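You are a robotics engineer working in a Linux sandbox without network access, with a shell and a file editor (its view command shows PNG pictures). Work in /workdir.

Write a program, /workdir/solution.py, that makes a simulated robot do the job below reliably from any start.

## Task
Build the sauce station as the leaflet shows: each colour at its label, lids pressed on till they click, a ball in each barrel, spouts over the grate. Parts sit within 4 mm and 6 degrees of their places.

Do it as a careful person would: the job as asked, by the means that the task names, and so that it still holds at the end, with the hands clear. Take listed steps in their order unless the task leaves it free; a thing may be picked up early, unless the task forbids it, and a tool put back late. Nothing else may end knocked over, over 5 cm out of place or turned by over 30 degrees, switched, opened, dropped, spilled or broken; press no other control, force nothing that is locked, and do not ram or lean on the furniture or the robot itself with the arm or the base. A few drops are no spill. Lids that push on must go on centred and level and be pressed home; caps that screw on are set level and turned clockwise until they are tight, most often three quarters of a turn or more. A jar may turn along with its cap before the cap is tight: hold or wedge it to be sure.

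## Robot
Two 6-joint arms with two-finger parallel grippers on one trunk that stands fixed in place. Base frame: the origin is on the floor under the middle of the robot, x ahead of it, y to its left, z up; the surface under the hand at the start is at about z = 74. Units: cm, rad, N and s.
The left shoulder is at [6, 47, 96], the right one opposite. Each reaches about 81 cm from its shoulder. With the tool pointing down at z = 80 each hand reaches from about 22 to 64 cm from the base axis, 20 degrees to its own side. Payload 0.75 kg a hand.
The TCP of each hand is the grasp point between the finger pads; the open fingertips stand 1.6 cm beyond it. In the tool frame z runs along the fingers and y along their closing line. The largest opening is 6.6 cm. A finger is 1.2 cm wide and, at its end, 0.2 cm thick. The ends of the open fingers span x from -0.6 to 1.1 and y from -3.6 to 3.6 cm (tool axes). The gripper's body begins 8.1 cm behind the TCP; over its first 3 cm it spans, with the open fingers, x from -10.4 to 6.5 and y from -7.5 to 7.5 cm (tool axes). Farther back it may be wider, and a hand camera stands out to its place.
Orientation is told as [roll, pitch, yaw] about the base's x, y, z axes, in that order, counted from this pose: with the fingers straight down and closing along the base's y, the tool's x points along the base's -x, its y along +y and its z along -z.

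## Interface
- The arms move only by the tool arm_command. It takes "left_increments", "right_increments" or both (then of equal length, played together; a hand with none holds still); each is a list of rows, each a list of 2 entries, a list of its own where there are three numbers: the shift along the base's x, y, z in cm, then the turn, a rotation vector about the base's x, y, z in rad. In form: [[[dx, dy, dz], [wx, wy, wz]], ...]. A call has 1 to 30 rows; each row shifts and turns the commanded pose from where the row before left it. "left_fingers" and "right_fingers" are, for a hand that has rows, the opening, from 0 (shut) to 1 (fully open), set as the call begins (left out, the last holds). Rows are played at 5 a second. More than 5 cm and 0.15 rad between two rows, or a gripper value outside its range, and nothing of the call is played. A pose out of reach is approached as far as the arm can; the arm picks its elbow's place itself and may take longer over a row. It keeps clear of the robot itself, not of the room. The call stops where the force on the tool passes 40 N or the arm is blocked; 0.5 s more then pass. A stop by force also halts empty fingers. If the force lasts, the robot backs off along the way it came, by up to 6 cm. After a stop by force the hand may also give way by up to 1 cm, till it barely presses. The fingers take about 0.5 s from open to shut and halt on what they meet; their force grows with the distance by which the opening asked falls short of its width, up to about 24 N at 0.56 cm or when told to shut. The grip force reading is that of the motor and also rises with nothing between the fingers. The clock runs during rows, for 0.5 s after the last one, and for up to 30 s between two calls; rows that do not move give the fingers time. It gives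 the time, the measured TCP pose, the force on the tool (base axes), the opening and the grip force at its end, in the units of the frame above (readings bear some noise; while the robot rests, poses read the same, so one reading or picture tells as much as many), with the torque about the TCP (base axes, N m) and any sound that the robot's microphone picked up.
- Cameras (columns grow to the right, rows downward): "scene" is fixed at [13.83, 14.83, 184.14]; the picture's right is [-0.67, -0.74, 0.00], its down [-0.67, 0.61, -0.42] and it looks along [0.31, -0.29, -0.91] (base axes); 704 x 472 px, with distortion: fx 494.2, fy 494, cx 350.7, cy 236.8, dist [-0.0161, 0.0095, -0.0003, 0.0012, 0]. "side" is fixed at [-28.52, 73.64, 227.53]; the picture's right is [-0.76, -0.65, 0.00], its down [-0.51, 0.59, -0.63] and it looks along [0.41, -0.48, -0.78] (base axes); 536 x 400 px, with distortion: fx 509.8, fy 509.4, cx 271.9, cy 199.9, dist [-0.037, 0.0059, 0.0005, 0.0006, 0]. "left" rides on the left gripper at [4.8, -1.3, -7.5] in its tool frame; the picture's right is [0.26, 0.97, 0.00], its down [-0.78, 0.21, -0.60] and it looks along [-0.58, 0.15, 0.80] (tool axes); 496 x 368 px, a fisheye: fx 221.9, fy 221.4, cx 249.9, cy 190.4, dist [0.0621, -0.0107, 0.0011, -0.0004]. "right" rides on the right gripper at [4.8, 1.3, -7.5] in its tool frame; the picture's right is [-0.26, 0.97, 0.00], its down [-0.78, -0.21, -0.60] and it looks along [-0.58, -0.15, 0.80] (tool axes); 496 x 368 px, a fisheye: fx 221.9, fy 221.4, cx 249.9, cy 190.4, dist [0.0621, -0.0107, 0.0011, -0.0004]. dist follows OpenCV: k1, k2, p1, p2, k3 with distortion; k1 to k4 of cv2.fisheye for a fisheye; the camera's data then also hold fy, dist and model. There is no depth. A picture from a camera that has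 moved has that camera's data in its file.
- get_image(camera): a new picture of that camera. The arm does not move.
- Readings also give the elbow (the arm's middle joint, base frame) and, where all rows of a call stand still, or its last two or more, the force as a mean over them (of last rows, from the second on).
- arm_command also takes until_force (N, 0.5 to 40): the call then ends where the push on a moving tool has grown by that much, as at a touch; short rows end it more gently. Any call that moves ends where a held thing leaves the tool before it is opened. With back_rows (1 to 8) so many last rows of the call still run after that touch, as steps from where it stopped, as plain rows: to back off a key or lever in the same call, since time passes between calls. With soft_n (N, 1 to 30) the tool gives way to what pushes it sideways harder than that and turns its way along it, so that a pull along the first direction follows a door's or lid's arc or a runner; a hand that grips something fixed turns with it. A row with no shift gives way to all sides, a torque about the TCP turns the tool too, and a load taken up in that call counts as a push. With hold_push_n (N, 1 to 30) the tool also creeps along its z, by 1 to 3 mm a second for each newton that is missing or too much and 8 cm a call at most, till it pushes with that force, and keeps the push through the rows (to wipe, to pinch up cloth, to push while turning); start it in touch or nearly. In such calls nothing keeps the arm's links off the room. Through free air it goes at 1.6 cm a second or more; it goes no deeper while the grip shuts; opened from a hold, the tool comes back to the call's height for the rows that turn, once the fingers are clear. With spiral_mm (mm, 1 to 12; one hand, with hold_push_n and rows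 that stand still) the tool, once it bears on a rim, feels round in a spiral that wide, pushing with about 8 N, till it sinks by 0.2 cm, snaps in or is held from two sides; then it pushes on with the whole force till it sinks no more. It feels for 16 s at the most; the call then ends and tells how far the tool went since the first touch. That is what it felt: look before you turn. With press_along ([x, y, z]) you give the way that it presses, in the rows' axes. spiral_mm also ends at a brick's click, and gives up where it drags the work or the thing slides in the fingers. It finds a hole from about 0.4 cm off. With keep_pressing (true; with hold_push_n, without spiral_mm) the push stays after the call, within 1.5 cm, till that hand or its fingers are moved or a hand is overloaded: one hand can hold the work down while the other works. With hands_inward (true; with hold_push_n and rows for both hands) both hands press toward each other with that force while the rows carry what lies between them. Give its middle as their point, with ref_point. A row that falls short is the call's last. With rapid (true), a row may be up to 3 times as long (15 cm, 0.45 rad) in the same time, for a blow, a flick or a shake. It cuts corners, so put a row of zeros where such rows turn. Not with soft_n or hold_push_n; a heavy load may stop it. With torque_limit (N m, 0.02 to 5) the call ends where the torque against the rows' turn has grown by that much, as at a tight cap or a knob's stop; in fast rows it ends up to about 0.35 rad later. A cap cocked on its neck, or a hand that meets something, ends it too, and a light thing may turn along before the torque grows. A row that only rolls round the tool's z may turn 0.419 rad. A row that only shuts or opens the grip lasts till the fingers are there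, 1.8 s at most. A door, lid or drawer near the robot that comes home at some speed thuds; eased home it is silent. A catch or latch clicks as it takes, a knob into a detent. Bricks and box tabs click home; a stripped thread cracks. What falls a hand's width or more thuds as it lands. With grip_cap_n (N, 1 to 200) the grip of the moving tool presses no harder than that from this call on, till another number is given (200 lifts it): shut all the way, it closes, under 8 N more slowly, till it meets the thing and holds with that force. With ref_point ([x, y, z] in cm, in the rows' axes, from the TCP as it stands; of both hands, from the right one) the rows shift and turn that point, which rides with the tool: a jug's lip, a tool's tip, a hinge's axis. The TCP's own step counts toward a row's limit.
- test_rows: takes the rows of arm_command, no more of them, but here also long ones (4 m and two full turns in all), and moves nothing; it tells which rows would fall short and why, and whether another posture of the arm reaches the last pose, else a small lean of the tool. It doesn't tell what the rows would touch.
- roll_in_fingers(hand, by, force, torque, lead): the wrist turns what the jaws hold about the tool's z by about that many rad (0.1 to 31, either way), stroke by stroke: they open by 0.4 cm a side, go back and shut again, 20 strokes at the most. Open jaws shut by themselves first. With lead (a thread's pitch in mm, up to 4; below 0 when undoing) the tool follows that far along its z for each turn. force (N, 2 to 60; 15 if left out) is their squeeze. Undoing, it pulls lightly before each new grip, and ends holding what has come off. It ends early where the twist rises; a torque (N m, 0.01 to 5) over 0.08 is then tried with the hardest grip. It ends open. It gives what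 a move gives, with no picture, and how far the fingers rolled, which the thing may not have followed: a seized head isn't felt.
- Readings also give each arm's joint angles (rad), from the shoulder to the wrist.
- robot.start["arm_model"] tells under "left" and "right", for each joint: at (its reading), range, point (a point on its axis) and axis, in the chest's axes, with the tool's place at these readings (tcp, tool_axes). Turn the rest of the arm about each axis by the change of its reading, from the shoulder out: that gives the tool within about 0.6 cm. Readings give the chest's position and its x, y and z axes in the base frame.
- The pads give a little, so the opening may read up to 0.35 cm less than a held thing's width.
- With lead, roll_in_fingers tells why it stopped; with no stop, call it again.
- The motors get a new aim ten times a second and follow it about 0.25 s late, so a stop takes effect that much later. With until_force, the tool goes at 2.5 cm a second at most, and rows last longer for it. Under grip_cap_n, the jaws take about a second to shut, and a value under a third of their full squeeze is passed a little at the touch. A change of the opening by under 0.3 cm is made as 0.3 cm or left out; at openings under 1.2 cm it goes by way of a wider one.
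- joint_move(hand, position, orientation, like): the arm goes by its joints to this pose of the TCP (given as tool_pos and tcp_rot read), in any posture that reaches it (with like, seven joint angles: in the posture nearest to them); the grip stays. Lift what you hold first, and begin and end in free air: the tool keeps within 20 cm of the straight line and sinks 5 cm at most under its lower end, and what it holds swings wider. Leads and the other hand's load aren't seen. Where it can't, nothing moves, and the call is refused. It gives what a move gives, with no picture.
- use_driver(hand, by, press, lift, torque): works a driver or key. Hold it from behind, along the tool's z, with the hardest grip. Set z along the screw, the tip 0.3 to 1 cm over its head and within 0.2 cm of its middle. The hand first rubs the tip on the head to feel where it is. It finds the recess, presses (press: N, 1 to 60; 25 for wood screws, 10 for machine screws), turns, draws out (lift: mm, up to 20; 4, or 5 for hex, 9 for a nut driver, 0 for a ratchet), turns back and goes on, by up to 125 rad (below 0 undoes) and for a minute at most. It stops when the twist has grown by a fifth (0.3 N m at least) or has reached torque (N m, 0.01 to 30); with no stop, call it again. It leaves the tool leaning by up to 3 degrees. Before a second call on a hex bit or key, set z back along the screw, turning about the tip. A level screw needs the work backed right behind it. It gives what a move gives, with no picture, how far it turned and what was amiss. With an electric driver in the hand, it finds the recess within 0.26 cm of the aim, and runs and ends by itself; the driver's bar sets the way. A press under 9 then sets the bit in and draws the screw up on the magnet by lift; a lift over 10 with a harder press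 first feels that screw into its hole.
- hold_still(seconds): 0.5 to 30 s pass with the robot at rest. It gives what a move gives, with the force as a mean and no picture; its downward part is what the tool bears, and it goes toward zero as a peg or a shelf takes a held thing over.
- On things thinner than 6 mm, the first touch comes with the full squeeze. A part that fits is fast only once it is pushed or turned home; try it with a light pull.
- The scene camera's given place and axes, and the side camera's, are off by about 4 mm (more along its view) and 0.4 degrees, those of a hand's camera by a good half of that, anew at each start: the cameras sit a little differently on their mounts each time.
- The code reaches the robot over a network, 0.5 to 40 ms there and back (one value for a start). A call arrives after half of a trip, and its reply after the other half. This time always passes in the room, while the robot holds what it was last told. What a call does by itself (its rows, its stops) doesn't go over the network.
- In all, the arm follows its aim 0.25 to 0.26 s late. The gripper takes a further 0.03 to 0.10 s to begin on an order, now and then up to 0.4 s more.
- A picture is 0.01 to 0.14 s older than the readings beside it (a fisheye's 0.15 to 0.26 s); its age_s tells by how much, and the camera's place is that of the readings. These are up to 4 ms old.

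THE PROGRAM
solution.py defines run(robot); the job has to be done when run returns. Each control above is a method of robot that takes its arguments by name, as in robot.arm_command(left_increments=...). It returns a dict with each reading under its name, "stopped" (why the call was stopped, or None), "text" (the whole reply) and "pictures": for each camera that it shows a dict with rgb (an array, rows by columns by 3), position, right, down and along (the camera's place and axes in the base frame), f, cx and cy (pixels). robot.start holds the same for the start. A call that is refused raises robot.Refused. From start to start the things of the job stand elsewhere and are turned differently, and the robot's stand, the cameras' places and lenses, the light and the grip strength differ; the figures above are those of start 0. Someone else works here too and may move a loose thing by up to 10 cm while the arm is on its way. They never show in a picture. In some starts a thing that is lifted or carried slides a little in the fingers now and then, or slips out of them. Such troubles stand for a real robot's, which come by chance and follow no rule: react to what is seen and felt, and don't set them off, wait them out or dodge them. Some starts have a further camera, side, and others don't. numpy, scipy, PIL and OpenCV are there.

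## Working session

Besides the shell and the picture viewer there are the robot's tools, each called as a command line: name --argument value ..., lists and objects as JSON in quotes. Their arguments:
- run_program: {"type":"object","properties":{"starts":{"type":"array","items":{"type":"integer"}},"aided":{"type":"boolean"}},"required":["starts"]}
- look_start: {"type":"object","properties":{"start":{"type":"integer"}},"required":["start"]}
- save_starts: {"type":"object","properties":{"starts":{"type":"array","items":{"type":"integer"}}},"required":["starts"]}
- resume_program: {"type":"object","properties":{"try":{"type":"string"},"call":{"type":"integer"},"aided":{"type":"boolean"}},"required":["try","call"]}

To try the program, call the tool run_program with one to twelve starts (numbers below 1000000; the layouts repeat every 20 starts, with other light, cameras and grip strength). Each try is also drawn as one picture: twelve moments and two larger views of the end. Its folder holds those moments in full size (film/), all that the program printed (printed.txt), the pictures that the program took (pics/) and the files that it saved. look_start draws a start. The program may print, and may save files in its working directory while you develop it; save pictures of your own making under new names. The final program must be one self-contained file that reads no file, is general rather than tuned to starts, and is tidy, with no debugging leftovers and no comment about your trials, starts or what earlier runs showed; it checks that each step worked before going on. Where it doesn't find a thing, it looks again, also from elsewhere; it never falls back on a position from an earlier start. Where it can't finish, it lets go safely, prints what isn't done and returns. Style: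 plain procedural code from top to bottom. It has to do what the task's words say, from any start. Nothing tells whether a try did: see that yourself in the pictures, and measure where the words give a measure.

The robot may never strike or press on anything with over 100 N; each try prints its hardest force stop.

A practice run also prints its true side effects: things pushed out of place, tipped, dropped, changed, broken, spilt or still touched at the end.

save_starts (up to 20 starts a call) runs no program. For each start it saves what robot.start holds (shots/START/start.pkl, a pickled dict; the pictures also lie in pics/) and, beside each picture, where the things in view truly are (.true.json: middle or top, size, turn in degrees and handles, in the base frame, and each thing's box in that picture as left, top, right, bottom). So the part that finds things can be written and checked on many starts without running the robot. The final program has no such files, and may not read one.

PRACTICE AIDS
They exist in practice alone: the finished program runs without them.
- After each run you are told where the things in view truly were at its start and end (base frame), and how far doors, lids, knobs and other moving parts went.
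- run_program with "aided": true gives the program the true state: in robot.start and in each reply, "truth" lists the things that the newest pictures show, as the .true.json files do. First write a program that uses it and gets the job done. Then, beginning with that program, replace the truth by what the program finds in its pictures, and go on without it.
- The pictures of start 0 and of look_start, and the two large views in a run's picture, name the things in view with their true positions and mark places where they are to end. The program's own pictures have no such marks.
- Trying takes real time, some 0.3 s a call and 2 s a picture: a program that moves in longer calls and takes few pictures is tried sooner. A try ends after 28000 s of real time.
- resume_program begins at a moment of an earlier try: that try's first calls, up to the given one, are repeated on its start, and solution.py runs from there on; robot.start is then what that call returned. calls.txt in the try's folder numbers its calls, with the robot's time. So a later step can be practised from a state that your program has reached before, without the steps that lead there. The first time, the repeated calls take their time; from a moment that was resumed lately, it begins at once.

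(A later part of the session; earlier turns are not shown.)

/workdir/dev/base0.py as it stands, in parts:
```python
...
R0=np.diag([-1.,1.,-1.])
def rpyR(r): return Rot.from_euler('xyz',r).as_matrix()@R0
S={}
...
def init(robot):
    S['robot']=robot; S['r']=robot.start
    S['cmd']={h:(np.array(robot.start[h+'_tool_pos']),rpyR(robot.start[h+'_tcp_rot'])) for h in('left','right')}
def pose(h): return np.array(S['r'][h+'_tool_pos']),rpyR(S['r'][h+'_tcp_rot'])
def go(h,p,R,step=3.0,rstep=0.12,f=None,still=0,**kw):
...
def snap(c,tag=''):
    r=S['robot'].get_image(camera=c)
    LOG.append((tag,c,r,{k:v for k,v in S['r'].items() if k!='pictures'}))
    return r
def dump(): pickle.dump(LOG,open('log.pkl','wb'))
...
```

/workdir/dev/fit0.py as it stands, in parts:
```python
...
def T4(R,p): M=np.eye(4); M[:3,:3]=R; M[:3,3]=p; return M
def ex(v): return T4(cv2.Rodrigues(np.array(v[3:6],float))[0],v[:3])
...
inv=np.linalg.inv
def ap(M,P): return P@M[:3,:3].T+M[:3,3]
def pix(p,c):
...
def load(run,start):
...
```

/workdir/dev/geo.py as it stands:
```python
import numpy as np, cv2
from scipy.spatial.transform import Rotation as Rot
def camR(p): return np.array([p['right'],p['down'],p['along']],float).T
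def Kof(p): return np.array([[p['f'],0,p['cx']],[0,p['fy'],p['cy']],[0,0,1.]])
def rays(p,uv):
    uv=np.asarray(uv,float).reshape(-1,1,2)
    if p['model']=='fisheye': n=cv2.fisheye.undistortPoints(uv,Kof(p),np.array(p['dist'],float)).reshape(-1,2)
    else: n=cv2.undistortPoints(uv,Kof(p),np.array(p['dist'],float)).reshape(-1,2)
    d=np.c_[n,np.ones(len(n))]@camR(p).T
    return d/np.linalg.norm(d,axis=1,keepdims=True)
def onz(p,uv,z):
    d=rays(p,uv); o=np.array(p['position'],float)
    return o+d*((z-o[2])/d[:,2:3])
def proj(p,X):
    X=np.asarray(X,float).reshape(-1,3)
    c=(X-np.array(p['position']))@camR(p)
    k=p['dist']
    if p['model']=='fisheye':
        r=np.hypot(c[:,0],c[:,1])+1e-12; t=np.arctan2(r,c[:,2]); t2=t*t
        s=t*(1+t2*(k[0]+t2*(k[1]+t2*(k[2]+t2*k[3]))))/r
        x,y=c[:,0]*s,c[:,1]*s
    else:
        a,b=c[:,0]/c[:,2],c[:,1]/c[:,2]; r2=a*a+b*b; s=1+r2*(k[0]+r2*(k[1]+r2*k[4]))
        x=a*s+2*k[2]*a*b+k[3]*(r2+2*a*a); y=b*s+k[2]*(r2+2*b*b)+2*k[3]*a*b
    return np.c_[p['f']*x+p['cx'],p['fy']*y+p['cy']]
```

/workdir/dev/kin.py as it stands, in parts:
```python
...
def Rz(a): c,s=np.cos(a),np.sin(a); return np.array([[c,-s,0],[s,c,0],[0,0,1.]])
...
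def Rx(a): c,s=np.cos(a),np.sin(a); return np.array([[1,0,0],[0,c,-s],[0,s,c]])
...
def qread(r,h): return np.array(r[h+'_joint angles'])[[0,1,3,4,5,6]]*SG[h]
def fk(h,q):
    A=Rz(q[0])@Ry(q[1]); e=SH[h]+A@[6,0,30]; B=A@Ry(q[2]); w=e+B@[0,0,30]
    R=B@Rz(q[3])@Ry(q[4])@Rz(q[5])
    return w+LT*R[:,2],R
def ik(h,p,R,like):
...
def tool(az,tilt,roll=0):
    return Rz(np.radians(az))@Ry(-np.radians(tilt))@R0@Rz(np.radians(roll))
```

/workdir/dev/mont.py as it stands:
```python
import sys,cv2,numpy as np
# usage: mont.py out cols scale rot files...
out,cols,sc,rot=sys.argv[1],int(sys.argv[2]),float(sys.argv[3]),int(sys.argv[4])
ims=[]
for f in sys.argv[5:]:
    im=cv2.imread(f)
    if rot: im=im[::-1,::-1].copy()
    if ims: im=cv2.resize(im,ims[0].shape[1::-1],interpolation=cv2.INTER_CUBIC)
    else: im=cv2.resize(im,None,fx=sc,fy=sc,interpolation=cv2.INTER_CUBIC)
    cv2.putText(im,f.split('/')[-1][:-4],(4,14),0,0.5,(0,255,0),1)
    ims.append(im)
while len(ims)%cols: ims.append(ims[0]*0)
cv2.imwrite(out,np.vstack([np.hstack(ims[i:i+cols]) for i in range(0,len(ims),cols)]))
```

```bash
cd /workdir; cat dev/kin.py dev/base0.py > solution.py; cat >> solution.py <<'E'
def run(robot):
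    init(robot)
    T=robot.start['truth']; rng=np.random.default_rng(0)
    stt=[t for t in T if t['name']=='sauce station'][0]; st=np.array(stt['centre']); Rs=Rz(np.radians(stt['yaw']))
    def sync(h,p,R):
        S['r']=robot.joint_move(hand=h,position=list(map(float,p)),orientation=list(Rot.from_matrix(R@R0).as_euler('xyz')))
        S['cmd'][h]=(np.array(p,float),R)
    sync('left',[35,30,100],tool(-20,0)); sync('right',[38,-35,103],tool(0,0))
    D=[]; h='right'
    go(h,[48,-5,98],tool(45,35),still=2); q=ik(h,*S['cmd'][h],qread(S['r'],h))
    def step(dq,tag,**k):
        nonlocal q
        q=q+dq; r=go(h,*fk(h,q),**k); D.append((tag,h,q.copy(),{a:b for a,b in r.items() if a not in('truth','text')}))
    for k in range(6): step(0,'zero')
    for j in(0,2,4):
        for s in(1,-1):
            for k in range(8): step(np.eye(6)[j]*s*0.002,f'j{j}',still=1)
    for h,az in(('right',1),('left',-1)):
      for p,R in[([50,-3*az,96],tool(45*az,35)),([55,0,96],tool(45*az,45)),([42,-30*az,98],tool(20*az,30)),([36,-25*az,96],tool(30*az,0)),([55,-28*az,97],tool(20*az,35))]:
        go(h,p,R); q=ik(h,*S['cmd'][h],qread(S['r'],h))
        for s in(1,-1,1,-1): step(s*np.array([.04,.08,-.08,.05,.05,.05]),'band',still=1,step=2)
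      go(h,[35,-35*az,103],tool(0,0))
    pickle.dump(D,open('fr.pkl','wb'))
    go('left',[42,12,92],tool(-45,0)); go('right',[40,-14,92],tool(60,0))
    for f in(1,.75,.5,.25,0):
        for h in('left','right'): go(h,*S['cmd'][h],f=f,still=3); snap(h,f'open{f}')
    go('left',[38,10,95],tool(-70,35)); go('right',[46,-6,93],tool(20,30),f=1); snap('left','other'); go('right',[46,-6,93],tool(110,30)); snap('left','other')
    go('left',[35,30,100],tool(-20,0),f=1)
    h='right'; g=st+Rs@[0,-0.4,0]; az=stt['yaw']+180
    R=Rz(np.radians(az))@Rx(np.radians(-12))@R0
    go(h,[g[0],g[1],86],R,f=.55,still=2); snap(h); r=go(h,[g[0],g[1],79.5],R,step=1,still=2); print(pose(h)[0],r['stopped']); snap(h)
    r=go(h,*S['cmd'][h],f=0,still=4); print(r['right_gripper_width'],r['right_finger_force'],r['right_force'])
    r=go(h,[g[0],g[1],85],R,step=1,still=4); print(pose(h)[0],r['right_gripper_width'],r['right_force'],r['right_moment'],r['stopped']); r=snap('scene'); print([t for t in r['truth'] if 'station' in t['name']])
    R=Rz(-.9)@R
    r=go(h,[g[0]+6,g[1]-3,85],R,step=1,rstep=.05,still=4); print(pose(h)[0],r['right_gripper_width'],r['right_force'],r['right_moment'],r['stopped']); r=snap('scene'); print([t for t in r['truth'] if 'station' in t['name']])
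    r=go(h,[g[0]+6,g[1]-3,80],R,step=1,still=2); go(h,*S['cmd'][h],f=.55,still=3); go(h,[g[0]+4,g[1]-5,92],R)
    dump()
E
```

```text
(no output)
```

run_program --starts '[1]' --aided true

```text
start 1: the program ran to its end; ended at 174 s after 149 calls; force stops 0; side effects: none; picture: runs/005_start1/film.png
truly, at the start (base frame, cm): sauce station middle [43.6, -4.4, 77.3], turned -88.0 degrees; brown sauce jar middle [53.8, 17.5, 79.4], turned -90.0 degrees; pump barrel middle [40.7, -24.7, 80.4], turned -87.0 degrees; valve ball middle [34.8, 33.2, 75.2], turned -90.0 degrees; pump spring middle [33.2, -25.7, 76.6], turned -87.0 degrees; brown plunger middle [52.0, -37.3, 79.1], turned -87.0 degrees; yellow sauce jar middle [53.8, 34.9, 79.4], turned -90.0 degrees; pump barrel middle [41.0, -31.3, 80.4], turned -87.0 degrees; valve ball middle [34.8, 26.2, 75.2], turned -90.0 degrees; pump spring middle [33.5, -32.1, 76.6], turned -87.0 degrees; yellow plunger middle [51.3, -24.1, 79.1], turned -87.0 degrees; red sauce jar middle [53.8, 26.2, 79.4], turned -90.0 degrees; pump barrel middle [41.4, -37.9, 80.4], turned -87.0 degrees; valve ball middle [34.8, 19.2, 75.2], turned -90.0 degrees; pump spring middle [33.9, -38.4, 76.6], turned -87.0 degrees; red plunger middle [51.6, -30.7, 79.1], turned -87.0 degrees
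truly, at the end (base frame, cm): sauce station middle [48.8, -8.5, 77.9], turned -144.0 degrees; brown sauce jar middle [53.8, 17.5, 79.4], turned -90.0 degrees; pump barrel middle [40.7, -24.7, 80.4], turned -87.0 degrees; valve ball middle [34.8, 33.2, 75.2], turned -90.0 degrees; pump spring middle [33.2, -25.7, 76.6], turned -87.0 degrees; brown plunger middle [52.0, -37.3, 79.1], turned -87.0 degrees; yellow sauce jar middle [53.8, 34.9, 79.4], turned -90.0 degrees; pump barrel middle [41.0, -31.3, 80.4], turned -87.0 degrees; valve ball middle [34.8, 26.2, 75.2], turned -90.0 degrees; pump spring middle [33.6, -32.0, 76.6], turned -87.0 degrees; yellow plunger middle [51.3, -24.2, 79.1], turned -87.0 degrees; red sauce jar middle [53.8, 26.2, 79.4], turned -90.0 degrees; pump barrel middle [41.4, -37.9, 80.4], turned -87.0 degrees; valve ball middle [34.8, 19.2, 75.2], turned -90.0 degrees; pump spring middle [33.9, -38.4, 76.6], turned -87.0 degrees; red plunger middle [51.6, -30.7, 79.1], turned -87.0 degrees
[43.15 -4.76 79.12] None
2.19 33.0 [1.7, -2.1, 3.8]
[41.8  -5.77 79.52] 1.6 [0.9, 0.4, -21.7] [0.51, 0.6, -0.03] None
[{'name': 'sauce station', 'centre': [42.1, -5.6, 77.5], 'size': [27.0, 15.3, 6.6], 'yaw': -94.0, 'tilt': 1, 'foot_top_z': [74.0, 81.0]}]
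[48.06 -8.11 80.92] 1.55 [3.9, 4.3, -18.3] [0.22, 0.42, 0.0] None
[{'name': 'sauce station', 'centre': [48.2, -8.4, 78.8], 'size': [27.0, 15.3, 6.6], 'yaw': -144.0, 'tilt': 6, 'foot_top_z': [74.7, 82.9]}]
```

```bash
cd /workdir
cat > tmp/t4.py <<'E'
import sys;sys.path.insert(0,'dev')
from fit0 import *
np.set_printoptions(precision=0,suppress=True,linewidth=220)
Dd=pickle.load(open(f'runs/005_start1/fr.pkl','rb'))
E={}
for tag,h,qc,r in Dd:
    q=ik(h,np.array(r[h+'_tool_pos']),rpyR(r[h+'_tcp_rot']),qc); E.setdefault(tag,[]).append(np.r_[(q-qc)*1e3,qc[1:3]*57.3])
print(np.array(E['zero'])[:,:6].T)
for t in('j0','j2','j4'): print(t);print(np.array(E[t])[:,:6].T)
B=np.array(E['band']).reshape(-1,4,8)
for b in B: print(b[1,6:],'pos',b[0,:6],b[2,:6],'neg',b[1,:6],b[3,:6])
L=pickle.load(open('runs/005_start1/log.pkl','rb'))
for i,(t,c,p,r) in enumerate(L): cv2.imwrite(f'tmp/w{i}.png',(255*(p['pictures'][c]['rgb'][...,::-1]/255)**.6).astype(np.uint8))
print([l[3][l[1]+'_gripper_width'] for l in L[:10]])
E
python3 tmp/t4.py; python3 dev/mont.py tmp/a.png 3 1.1 1 tmp/w{1,5,9,10,11,13}.png
```

```text
[[-1. -1. -2. -2. -2. -1.]
 [ 5.  6.  5.  5.  6.  6.]
 [14. 13. 14. 14. 13. 12.]
 [-6. -6. -4. -4. -4. -4.]
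 [11. 11.  9.  9.  9. 10.]
 [ 8.  8.  5.  5.  5.  5.]]
j0
[[-0. -3. -5. -4. -3. -3. -3. -4. -1.  1. -0.  0.  1. -1.  0.  3.]
 [ 8.  9.  9.  8.  9.  9. 10.  9. 10. 10. 10. 11. 10. 11. 11. 11.]
 [ 9.  9.  8.  8.  7.  6.  6.  8.  7.  8.  7.  6.  8.  5.  5.  5.]
 [-5.  8.  8.  7.  4.  3.  3.  2.  0.  1.  4.  6.  4.  8. -1. -2.]
 [11.  7.  8.  8.  9.  9.  7.  4.  4.  3.  3.  6.  3.  9.  5.  5.]
 [ 6. -8. -7. -7. -2.  0. -2.  0. -1. -5. -9. -8. -2. -7.  1.  4.]]
j2
[[ 2.  2.  2.  2.  2.  2.  2.  2.  2.  2.  1.  0.  0.  0.  0.  0.]
 [11. 11. 11. 11. 11. 12. 12. 12. 12. 12. 13. 13. 13. 13. 14. 14.]
 [ 4.  3.  1.  6.  4.  3.  1. -0.  3.  4.  4.  6.  7.  6.  3.  2.]
 [-2. -2. -2. -2. -2. -2. -3. -3. -3. -3.  5.  5.  5.  5.  1.  1.]
 [ 4.  3.  2. -0.  0. -1.  5.  5.  5.  9.  7.  7.  7. 10. 13. 14.]
 [ 4.  4.  3.  3.  3.  3.  3.  2.  2.  2. -2. -3. -3. -3. -2. -2.]]
j4
[[ 0. -0. -0.  1.  1.  0.  1.  1.  1.  0. -0. -0.  0.  0.  1.  1.]
 [14. 14. 14. 14. 14. 14. 14. 14. 14. 14. 14. 15. 15. 15. 16. 16.]
 [ 1.  3.  2.  3.  4.  3.  6.  6.  5.  4.  3.  2.  1.  2.  1.  1.]
 [ 1.  3.  3. -2. -2. -0. -4. -4.  2.  6.  6.  6. -0. -0.  1.  1.]
 [13.  7.  5.  3. -0. -0. -2. -5.  0.  5.  7. 12. 15. 14.  8. 10.]
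 [-2. -6. -6.  1.  1. -3.  0.  0. -4. -5. -5. -5. -3. -3. -2. -2.]]
[33. 68.] pos [-1. 12.  6. -0.  3. -4.] [ 1. 11.  8.  0.  4. -2.] neg [ 4. 46.  6.  1.  2.  1.] [-1. 51. -4. 10.  7. -6.]
[41. 58.] pos [ 1.  8. 12. -4.  4.  3.] [-2. 11. 14. -0. -8. -7.] neg [ 4. 51. -1.  1.  8.  7.] [ 3. 55. -6.  5. 11.  1.]
[ -7. 119.] pos [-0. -2. 18. -5.  1.  0.] [ 2.  0. 17. -4.  2.  5.] neg [ 6. 28.  0. -1. 11.  9.] [ 3. 34. -7.  6.  9.  2.]
[  5. 103.] pos [-5.  1. 18. -4. -7. -5.] [-0. 10.  4. -6. -2. -1.] neg [-1. 38. -6.  5.  8.  3.] [  5.  42. -11.  -1.   7.   5.]
[14. 96.] pos [-4. -1. 22.  0. -4. -8.] [-1.  1. 13. -3.  3.  2.] neg [ 4. 41. -2.  2.  8.  6.] [ 3. 42. -9.  8. 13. -3.]
[33. 68.] pos [-0.  3. 15. -8.  3.  3.] [ 2.  2. 19. -8. -1.  5.] neg [ 5. 52. -6. -2. 14. 11.] [ 3. 55. -7.  2. 11.  6.]
[41. 58.] pos [-3.  5. 17. -3. -1. -6.] [-2. 10. 12. -2. -4. -6.] neg [ 0. 56. -1.  6.  5. -1.] [ 3. 53.  6. -4.  1. 10.]
[ -7. 119.] pos [  8.  -7.  19. -12.  -4.  16.] [ 7. -2. 18. -8. -5. 11.] neg [11. 23.  6. -2.  8. 11.] [ 9. 32. -2. -8. 10. 14.]
[  5. 103.] pos [ -3.  -7.  29.   0. -13.  -5.] [-3. -1. 11. -4.  1. -2.] neg [ 7. 35.  2.  1.  3.  3.] [ 5. 31.  1.  6. 11.  3.]
[14. 96.] pos [ -5.   3.  22.   5. -12. -10.] [-1.  2. 15. -3. -2.  1.] neg [ 1. 42.  5.  9.  2. -4.] [  7.  40.   2. -10.   6.  12.]
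[6.6, 6.6, 5.0, 5.0, 3.3, 3.3, 1.7, 1.7, 0.0, 0.0]
```

View /workdir/tmp/a.png

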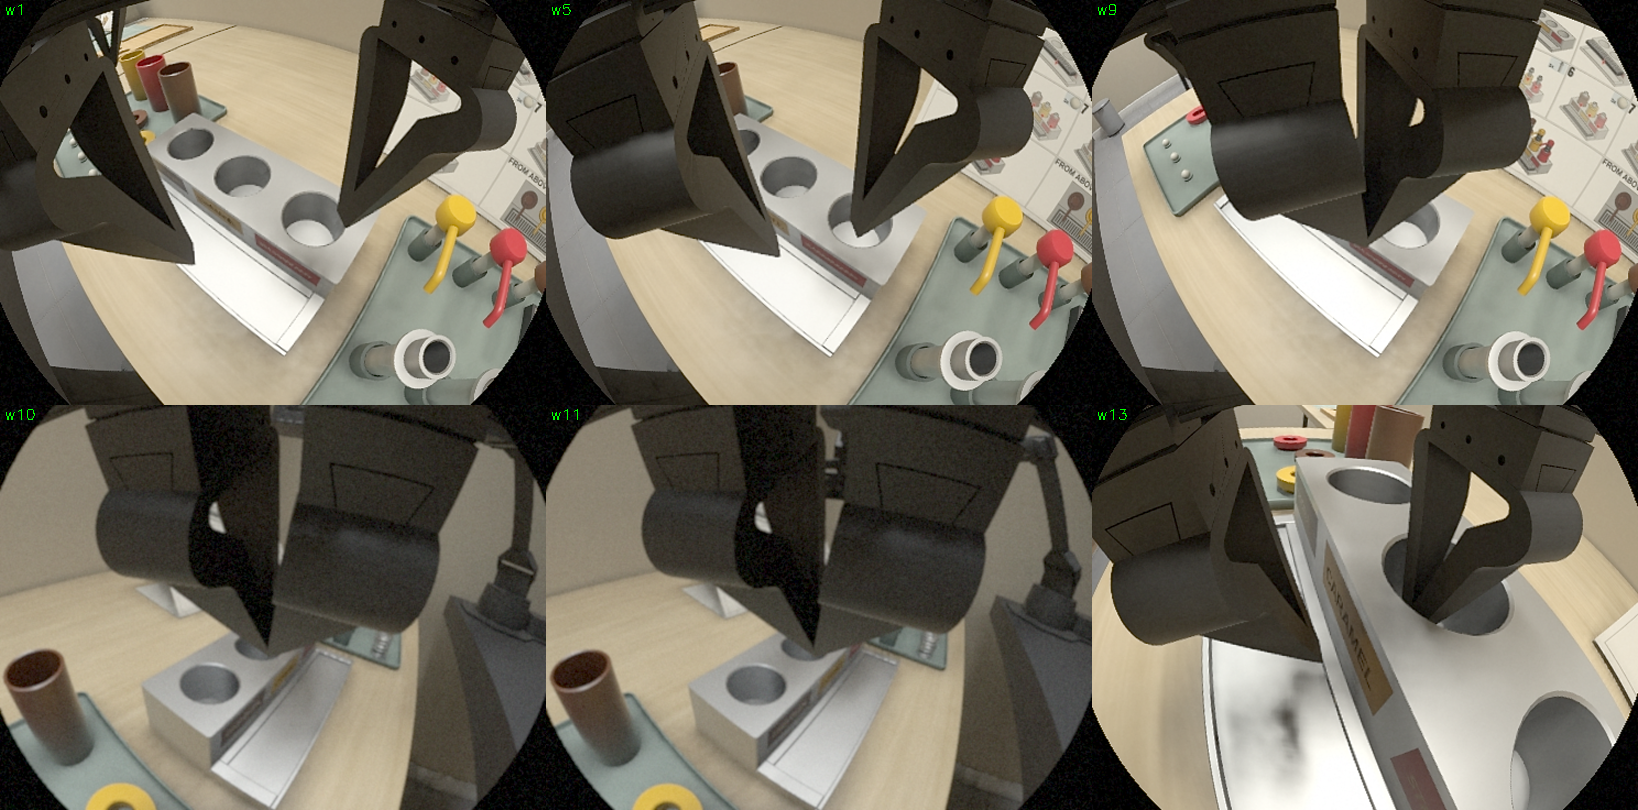

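```bash
cd /workdir
cat dev/kin.py dev/base0.py > solution.py; cat >> solution.py <<'E'
def run(robot):
    init(robot)
    def sync(h,p,R):
        S['r']=robot.joint_move(hand=h,position=list(map(float,p)),orientation=list(Rot.from_matrix(R@R0).as_euler('xyz')))
        S['cmd'][h]=(np.array(p,float),R)
    sync('left',[35,30,100],tool(-20,0)); sync('right',[38,-35,103],tool(0,0))
    go('left',[38,9,95],tool(-95,30))
    for az,f in((0,1),(45,1),(90,1),(90,0),(135,1),(180,1),(-45,1),(-90,1)):
        p=[38,-7,88]
        if az==-45: go('right',p,tool(90,0)); go('right',p,tool(0,0))
        r=go('right',p,tool(az,0),f=f,still=3); snap('left',f'{az}')
        if r['stopped']: print(r['stopped'])
    snap('scene')
    dump()
E
```

```text
(no output)
```

run_program --starts '[1]'

```text
start 1: the program ran to its end; ended at 33 s after 22 calls; force stops 0; side effects: none; picture: runs/006_start1/film.png
truly, at the start (base frame, cm): sauce station middle [43.6, -4.4, 77.3], turned -88.0 degrees; brown sauce jar middle [53.8, 17.5, 79.4], turned -90.0 degrees; pump barrel middle [40.7, -24.7, 80.4], turned -87.0 degrees; valve ball middle [34.8, 33.2, 75.2], turned -90.0 degrees; pump spring middle [33.2, -25.7, 76.6], turned -87.0 degrees; brown plunger middle [52.0, -37.3, 79.1], turned -87.0 degrees; yellow sauce jar middle [53.8, 34.9, 79.4], turned -90.0 degrees; pump barrel middle [41.0, -31.3, 80.4], turned -87.0 degrees; valve ball middle [34.8, 26.2, 75.2], turned -90.0 degrees; pump spring middle [33.5, -32.1, 76.6], turned -87.0 degrees; yellow plunger middle [51.3, -24.1, 79.1], turned -87.0 degrees; red sauce jar middle [53.8, 26.2, 79.4], turned -90.0 degrees; pump barrel middle [41.4, -37.9, 80.4], turned -87.0 degrees; valve ball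 middle [34.8, 19.2, 75.2], turned -90.0 degrees; pump spring middle [33.9, -38.4, 76.6], turned -87.0 degrees; red plunger middle [51.6, -30.7, 79.1], turned -87.0 degrees
truly, at the end (base frame, cm): sauce station middle [43.6, -4.4, 77.3], turned -88.0 degrees; brown sauce jar middle [53.8, 17.5, 79.4], turned -90.0 degrees; pump barrel middle [40.7, -24.7, 80.4], turned -87.0 degrees; pump spring middle [33.2, -25.7, 76.6], turned -87.0 degrees; brown plunger middle [52.0, -37.3, 79.1], turned -87.0 degrees; yellow sauce jar middle [53.8, 34.9, 79.4], turned -90.0 degrees; pump barrel middle [41.0, -31.3, 80.4], turned -87.0 degrees; valve ball middle [34.8, 26.2, 75.2], turned -90.0 degrees; pump spring middle [33.5, -32.1, 76.6], turned -87.0 degrees; yellow plunger middle [51.3, -24.1, 79.1], turned -87.0 degrees; red sauce jar middle [53.8, 26.2, 79.4], turned -90.0 degrees; pump barrel middle [41.4, -37.9, 80.4], turned -87.0 degrees; valve ball middle [34.8, 19.2, 75.2], turned -90.0 degrees; pump spring middle [33.9, -38.4, 76.6], turned -87.0 degrees; red plunger middle [51.6, -30.7, 79.1], turned -87.0 degrees; drip grate middle [44.8, -45.0, 75.3], turned 3.0 degrees
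```

```bash
cd /workdir; cat > tmp/t5.py <<'E'
import sys,glob;sys.path.insert(0,'dev')
from fit0 import *
L=pickle.load(open(sorted(glob.glob('runs/*_start1/log.pkl'))[-1],'rb'))
OFF={'right':np.radians([-.11,-.37,.58,1.25,-1.24,4.65]),'left':np.radians([-.13,.2,-.09,.83,.17,-.28])}
def true(r,h):
    q=ik(h,np.array(r[h+'_tool_pos']),rpyR(r[h+'_tcp_rot']),qread(r,h)); P,R=fk(h,q+OFF[h]); return T4(R,P)
ims=[]
for i,pl in((0,'xz'),(5,'xz'),(2,'yz'),(3,'yz'),(7,'yz')):
    t,c,p,r=L[i]; p=p['pictures'][c]; M=inv(T4(rpyR(r['left_tcp_rot']),r['left_tool_pos']))@T4(camR(p),p['position'])
    C=true(r,'left')@M@ex([.17,.24,-.02,0,0,0]); Tr=true(r,'right')
    u,v=np.meshgrid(np.arange(-12,9,1/22.),np.arange(-18,3,1/22.))
    X=np.c_[u.ravel(),0*u.ravel(),v.ravel()] if pl=='xz' else np.c_[0*u.ravel(),u.ravel()+1.5,v.ravel()]
    uv=pix(p,ap(inv(C)@Tr,X)).astype(np.float32).reshape(*u.shape,2)
    im=cv2.remap((255*(p['rgb'][...,::-1]/255)**.5).astype(np.uint8),uv[...,0],uv[...,1],cv2.INTER_CUBIC)
    o=12 if pl=='xz' else 10.5
    for k in range(-10,10,2):
        cv2.putText(im,str(k),(int((k+o)*22)-6,458),0,.4,(0,0,255))
        for z in range(-16,3,2): cv2.circle(im,(int((k+o)*22),(z+18)*22),1,(0,255,0),-1); cv2.putText(im,str(z),(0,(z+18)*22+4),0,.4,(0,0,255))
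    cv2.putText(im,pl+' eye '+str(np.round(ap(inv(Tr),C[:3,3]))),(30,12),0,.45,(0,255,255)); ims.append(im)
ims.append(cv2.resize((255*(L[1][2]['pictures']['left']['rgb'][::-1,::-1,::-1][0:300,100:400]/255)**.5).astype(np.uint8),ims[0].shape[1::-1]))
cv2.imwrite('tmp/a.png',np.vstack([np.hstack(ims[:3]),np.hstack(ims[3:])]))
E
python3 tmp/t5.py
```

```text
(no output)
```

View /workdir/tmp/a.png

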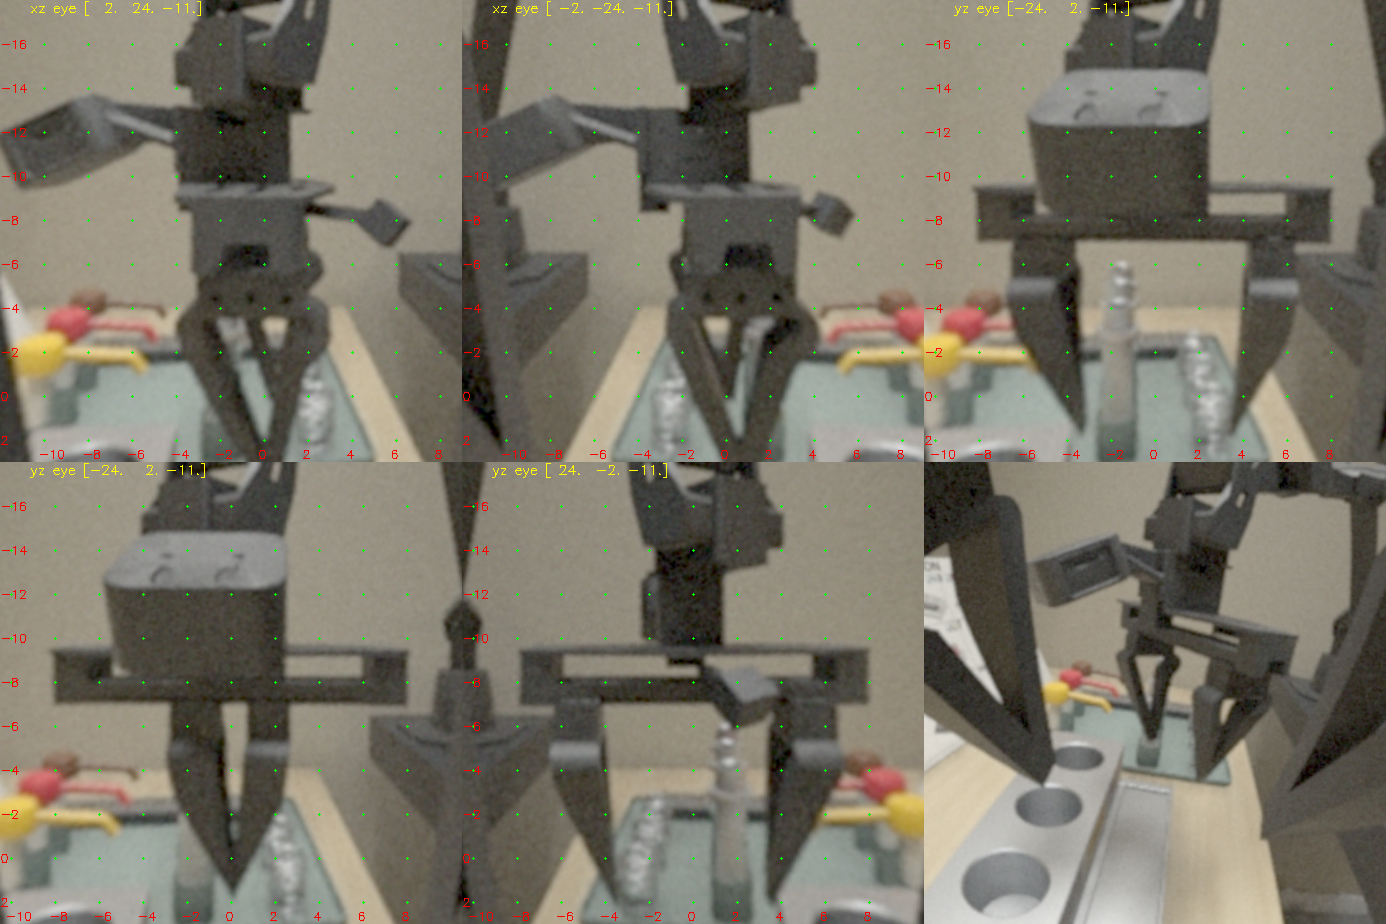

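```bash
cd /workdir; ls; ls dev tmp runs; cat dev/kin.py; cat dev/base0.py; cat dev/geo.py
```

```text
dev
pics
runs
shots
solution.py
start0
tmp
dev:
ba.py
base0.py
fit0.py
geo.py
kin.py
mont.py

runs:
002_start0
003_start0
003_start1
004_start0
004_start1
005_start1
006_start1

tmp:
a.png
b.png
ba.pkl
ba2.pkl
sc0.png
sc12.png
sc16.png
sc4.png
sc8.png
t1.py
t2.py
t3.py
t4.py
t5.py
v0_0.png
v0_1.png
v0_10.png
v0_11.png
v0_12.png
v0_13.png
v0_14.png
v0_15.png
v0_16.png
v0_17.png
v0_18.png
v0_19.png
v0_2.png
v0_20.png
v0_21.png
v0_22.png
v0_23.png
v0_24.png
v0_25.png
v0_26.png
v0_27.png
v0_28.png
v0_29.png
v0_3.png
v0_30.png
v0_31.png
v0_32.png
v0_33.png
v0_34.png
v0_35.png
v0_36.png
v0_37.png
v0_4.png
v0_5.png
v0_6.png
v0_7.png
v0_8.png
v0_9.png
v1_0.png
v1_1.png
v1_10.png
v1_11.png
v1_12.png
v1_13.png
v1_14.png
v1_15.png
v1_16.png
v1_17.png
v1_18.png
v1_19.png
v1_2.png
v1_20.png
v1_21.png
v1_22.png
v1_23.png
v1_24.png
v1_25.png
v1_26.png
v1_27.png
v1_28.png
v1_29.png
v1_3.png
v1_30.png
v1_31.png
v1_32.png
v1_33.png
v1_34.png
v1_35.png
v1_36.png
v1_37.png
v1_38.png
v1_39.png
v1_4.png
v1_40.png
v1_5.png
v1_6.png
v1_7.png
v1_8.png
v1_9.png
w0.png
w1.png
w10.png
w11.png
w12.png
w13.png
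w14.png
w15.png
w2.png
w3.png
w4.png
w5.png
w6.png
w7.png
w8.png
w9.png
import numpy as np
from scipy.spatial.transform import Rotation as Rot
R0=np.diag([-1.,1.,-1.])
def rpyR(r): return Rot.from_euler('xyz',r).as_matrix()@R0
def Rz(a): c,s=np.cos(a),np.sin(a); return np.array([[c,-s,0],[s,c,0],[0,0,1.]])
def Ry(a): c,s=np.cos(a),np.sin(a); return np.array([[c,0,s],[0,1,0],[-s,0,c]])
def Rx(a): c,s=np.cos(a),np.sin(a); return np.array([[1,0,0],[0,c,-s],[0,s,c]])
SH={'left':np.array([6,47,96.]),'right':np.array([6,-47,96.])}
SG={'left':np.array([-1,1,1,-1,1,-1.]),'right':np.ones(6)}
LT=19.97
def qread(r,h): return np.array(r[h+'_joint angles'])[[0,1,3,4,5,6]]*SG[h]
def fk(h,q):
    A=Rz(q[0])@Ry(q[1]); e=SH[h]+A@[6,0,30]; B=A@Ry(q[2]); w=e+B@[0,0,30]
    R=B@Rz(q[3])@Ry(q[4])@Rz(q[5])
    return w+LT*R[:,2],R
def ik(h,p,R,like):
    w=p-LT*R[:,2]-SH[h]; r=np.hypot(w[0],w[1]); d=np.linalg.norm(w); L=np.hypot(6,30); o=np.arctan2(6,30)
    c=(d*d-L*L-900)/(60*L)
    if c>1: return None
    b=np.arccos(c); q=np.zeros(6); q[0]=np.arctan2(w[1],w[0])
    q[1]=np.arctan2(r,w[2])-np.arctan2(30*np.sin(b),L+30*c)-o; q[2]=b+o
    M=(Rz(q[0])@Ry(q[1]+q[2])).T@R
    best=None
    for s in(1,-1):
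        t=q.copy(); t[4]=s*np.arccos(np.clip(M[2,2],-1,1)); t[3]=np.arctan2(s*M[1,2],s*M[0,2]); t[5]=np.arctan2(s*M[2,1],-s*M[2,0])
        if best is None or np.abs(t-like).sum()<np.abs(best-like).sum(): best=t
    return best
def tool(az,tilt,roll=0):
    return Rz(np.radians(az))@Ry(-np.radians(tilt))@R0@Rz(np.radians(roll))
import numpy as np, cv2, pickle, time
from scipy.spatial.transform import Rotation as Rot
R0=np.diag([-1.,1.,-1.])
def rpyR(r): return Rot.from_euler('xyz',r).as_matrix()@R0
S={}
LOG=[]
def init(robot):
    S['robot']=robot; S['r']=robot.start
    S['cmd']={h:(np.array(robot.start[h+'_tool_pos']),rpyR(robot.start[h+'_tcp_rot'])) for h in('left','right')}
def pose(h): return np.array(S['r'][h+'_tool_pos']),rpyR(S['r'][h+'_tcp_rot'])
def go(h,p,R,step=3.0,rstep=0.12,f=None,still=0,**kw):
    p0,Ra=S['cmd'][h]; p=np.array(p,float)
    w=Rot.from_matrix(R@Ra.T).as_rotvec(); d=p-p0
    n=int(max(1,np.ceil(np.linalg.norm(d)/step),np.ceil(np.linalg.norm(w)/rstep)))
    rows=[[list(d/n),list(w/n)]]*n+[[[0,0,0],[0,0,0]]]*still
    while rows:
        a={h+'_increments':rows[:30]}; rows=rows[30:]
        if f is not None: a[h+'_fingers']=f
        S['r']=S['robot'].arm_command(**a,**kw)
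    S['cmd'][h]=(p,R)
    q,Q=pose(h)
    if 0: print(h,'t',S['r']['time'],'cmd',np.round(p,2),'err',np.round(q-p,2),'rot',np.round(np.degrees(Rot.from_matrix(Q@R.T).as_rotvec()),1),'F',S['r'][h+'_force'],'w',S['r'][h+'_gripper_width'],S['r']['stopped'],list(S['r'].get('pictures',{})))
    return S['r']
def snap(c,tag=''):
    r=S['robot'].get_image(camera=c)
    LOG.append((tag,c,r,{k:v for k,v in S['r'].items() if k!='pictures'}))
    return r
def dump(): pickle.dump(LOG,open('log.pkl','wb'))
def E(roll=0,pitch=0,yaw=0): return rpyR(np.radians([roll,pitch,yaw]))
import numpy as np, cv2
from scipy.spatial.transform import Rotation as Rot
def camR(p): return np.array([p['right'],p['down'],p['along']],float).T
def Kof(p): return np.array([[p['f'],0,p['cx']],[0,p['fy'],p['cy']],[0,0,1.]])
def rays(p,uv):
    uv=np.asarray(uv,float).reshape(-1,1,2)
    if p['model']=='fisheye': n=cv2.fisheye.undistortPoints(uv,Kof(p),np.array(p['dist'],float)).reshape(-1,2)
    else: n=cv2.undistortPoints(uv,Kof(p),np.array(p['dist'],float)).reshape(-1,2)
    d=np.c_[n,np.ones(len(n))]@camR(p).T
    return d/np.linalg.norm(d,axis=1,keepdims=True)
def onz(p,uv,z):
    d=rays(p,uv); o=np.array(p['position'],float)
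    return o+d*((z-o[2])/d[:,2:3])
def proj(p,X):
    X=np.asarray(X,float).reshape(-1,3)
    c=(X-np.array(p['position']))@camR(p)
    k=p['dist']
    if p['model']=='fisheye':
        r=np.hypot(c[:,0],c[:,1])+1e-12; t=np.arctan2(r,c[:,2]); t2=t*t
        s=t*(1+t2*(k[0]+t2*(k[1]+t2*(k[2]+t2*k[3]))))/r
        x,y=c[:,0]*s,c[:,1]*s
    else:
        a,b=c[:,0]/c[:,2],c[:,1]/c[:,2]; r2=a*a+b*b; s=1+r2*(k[0]+r2*(k[1]+r2*k[4]))
        x=a*s+2*k[2]*a*b+k[3]*(r2+2*a*a); y=b*s+k[2]*(r2+2*b*b)+2*k[3]*a*b
    return np.c_[p['f']*x+p['cx'],p['fy']*y+p['cy']]
```

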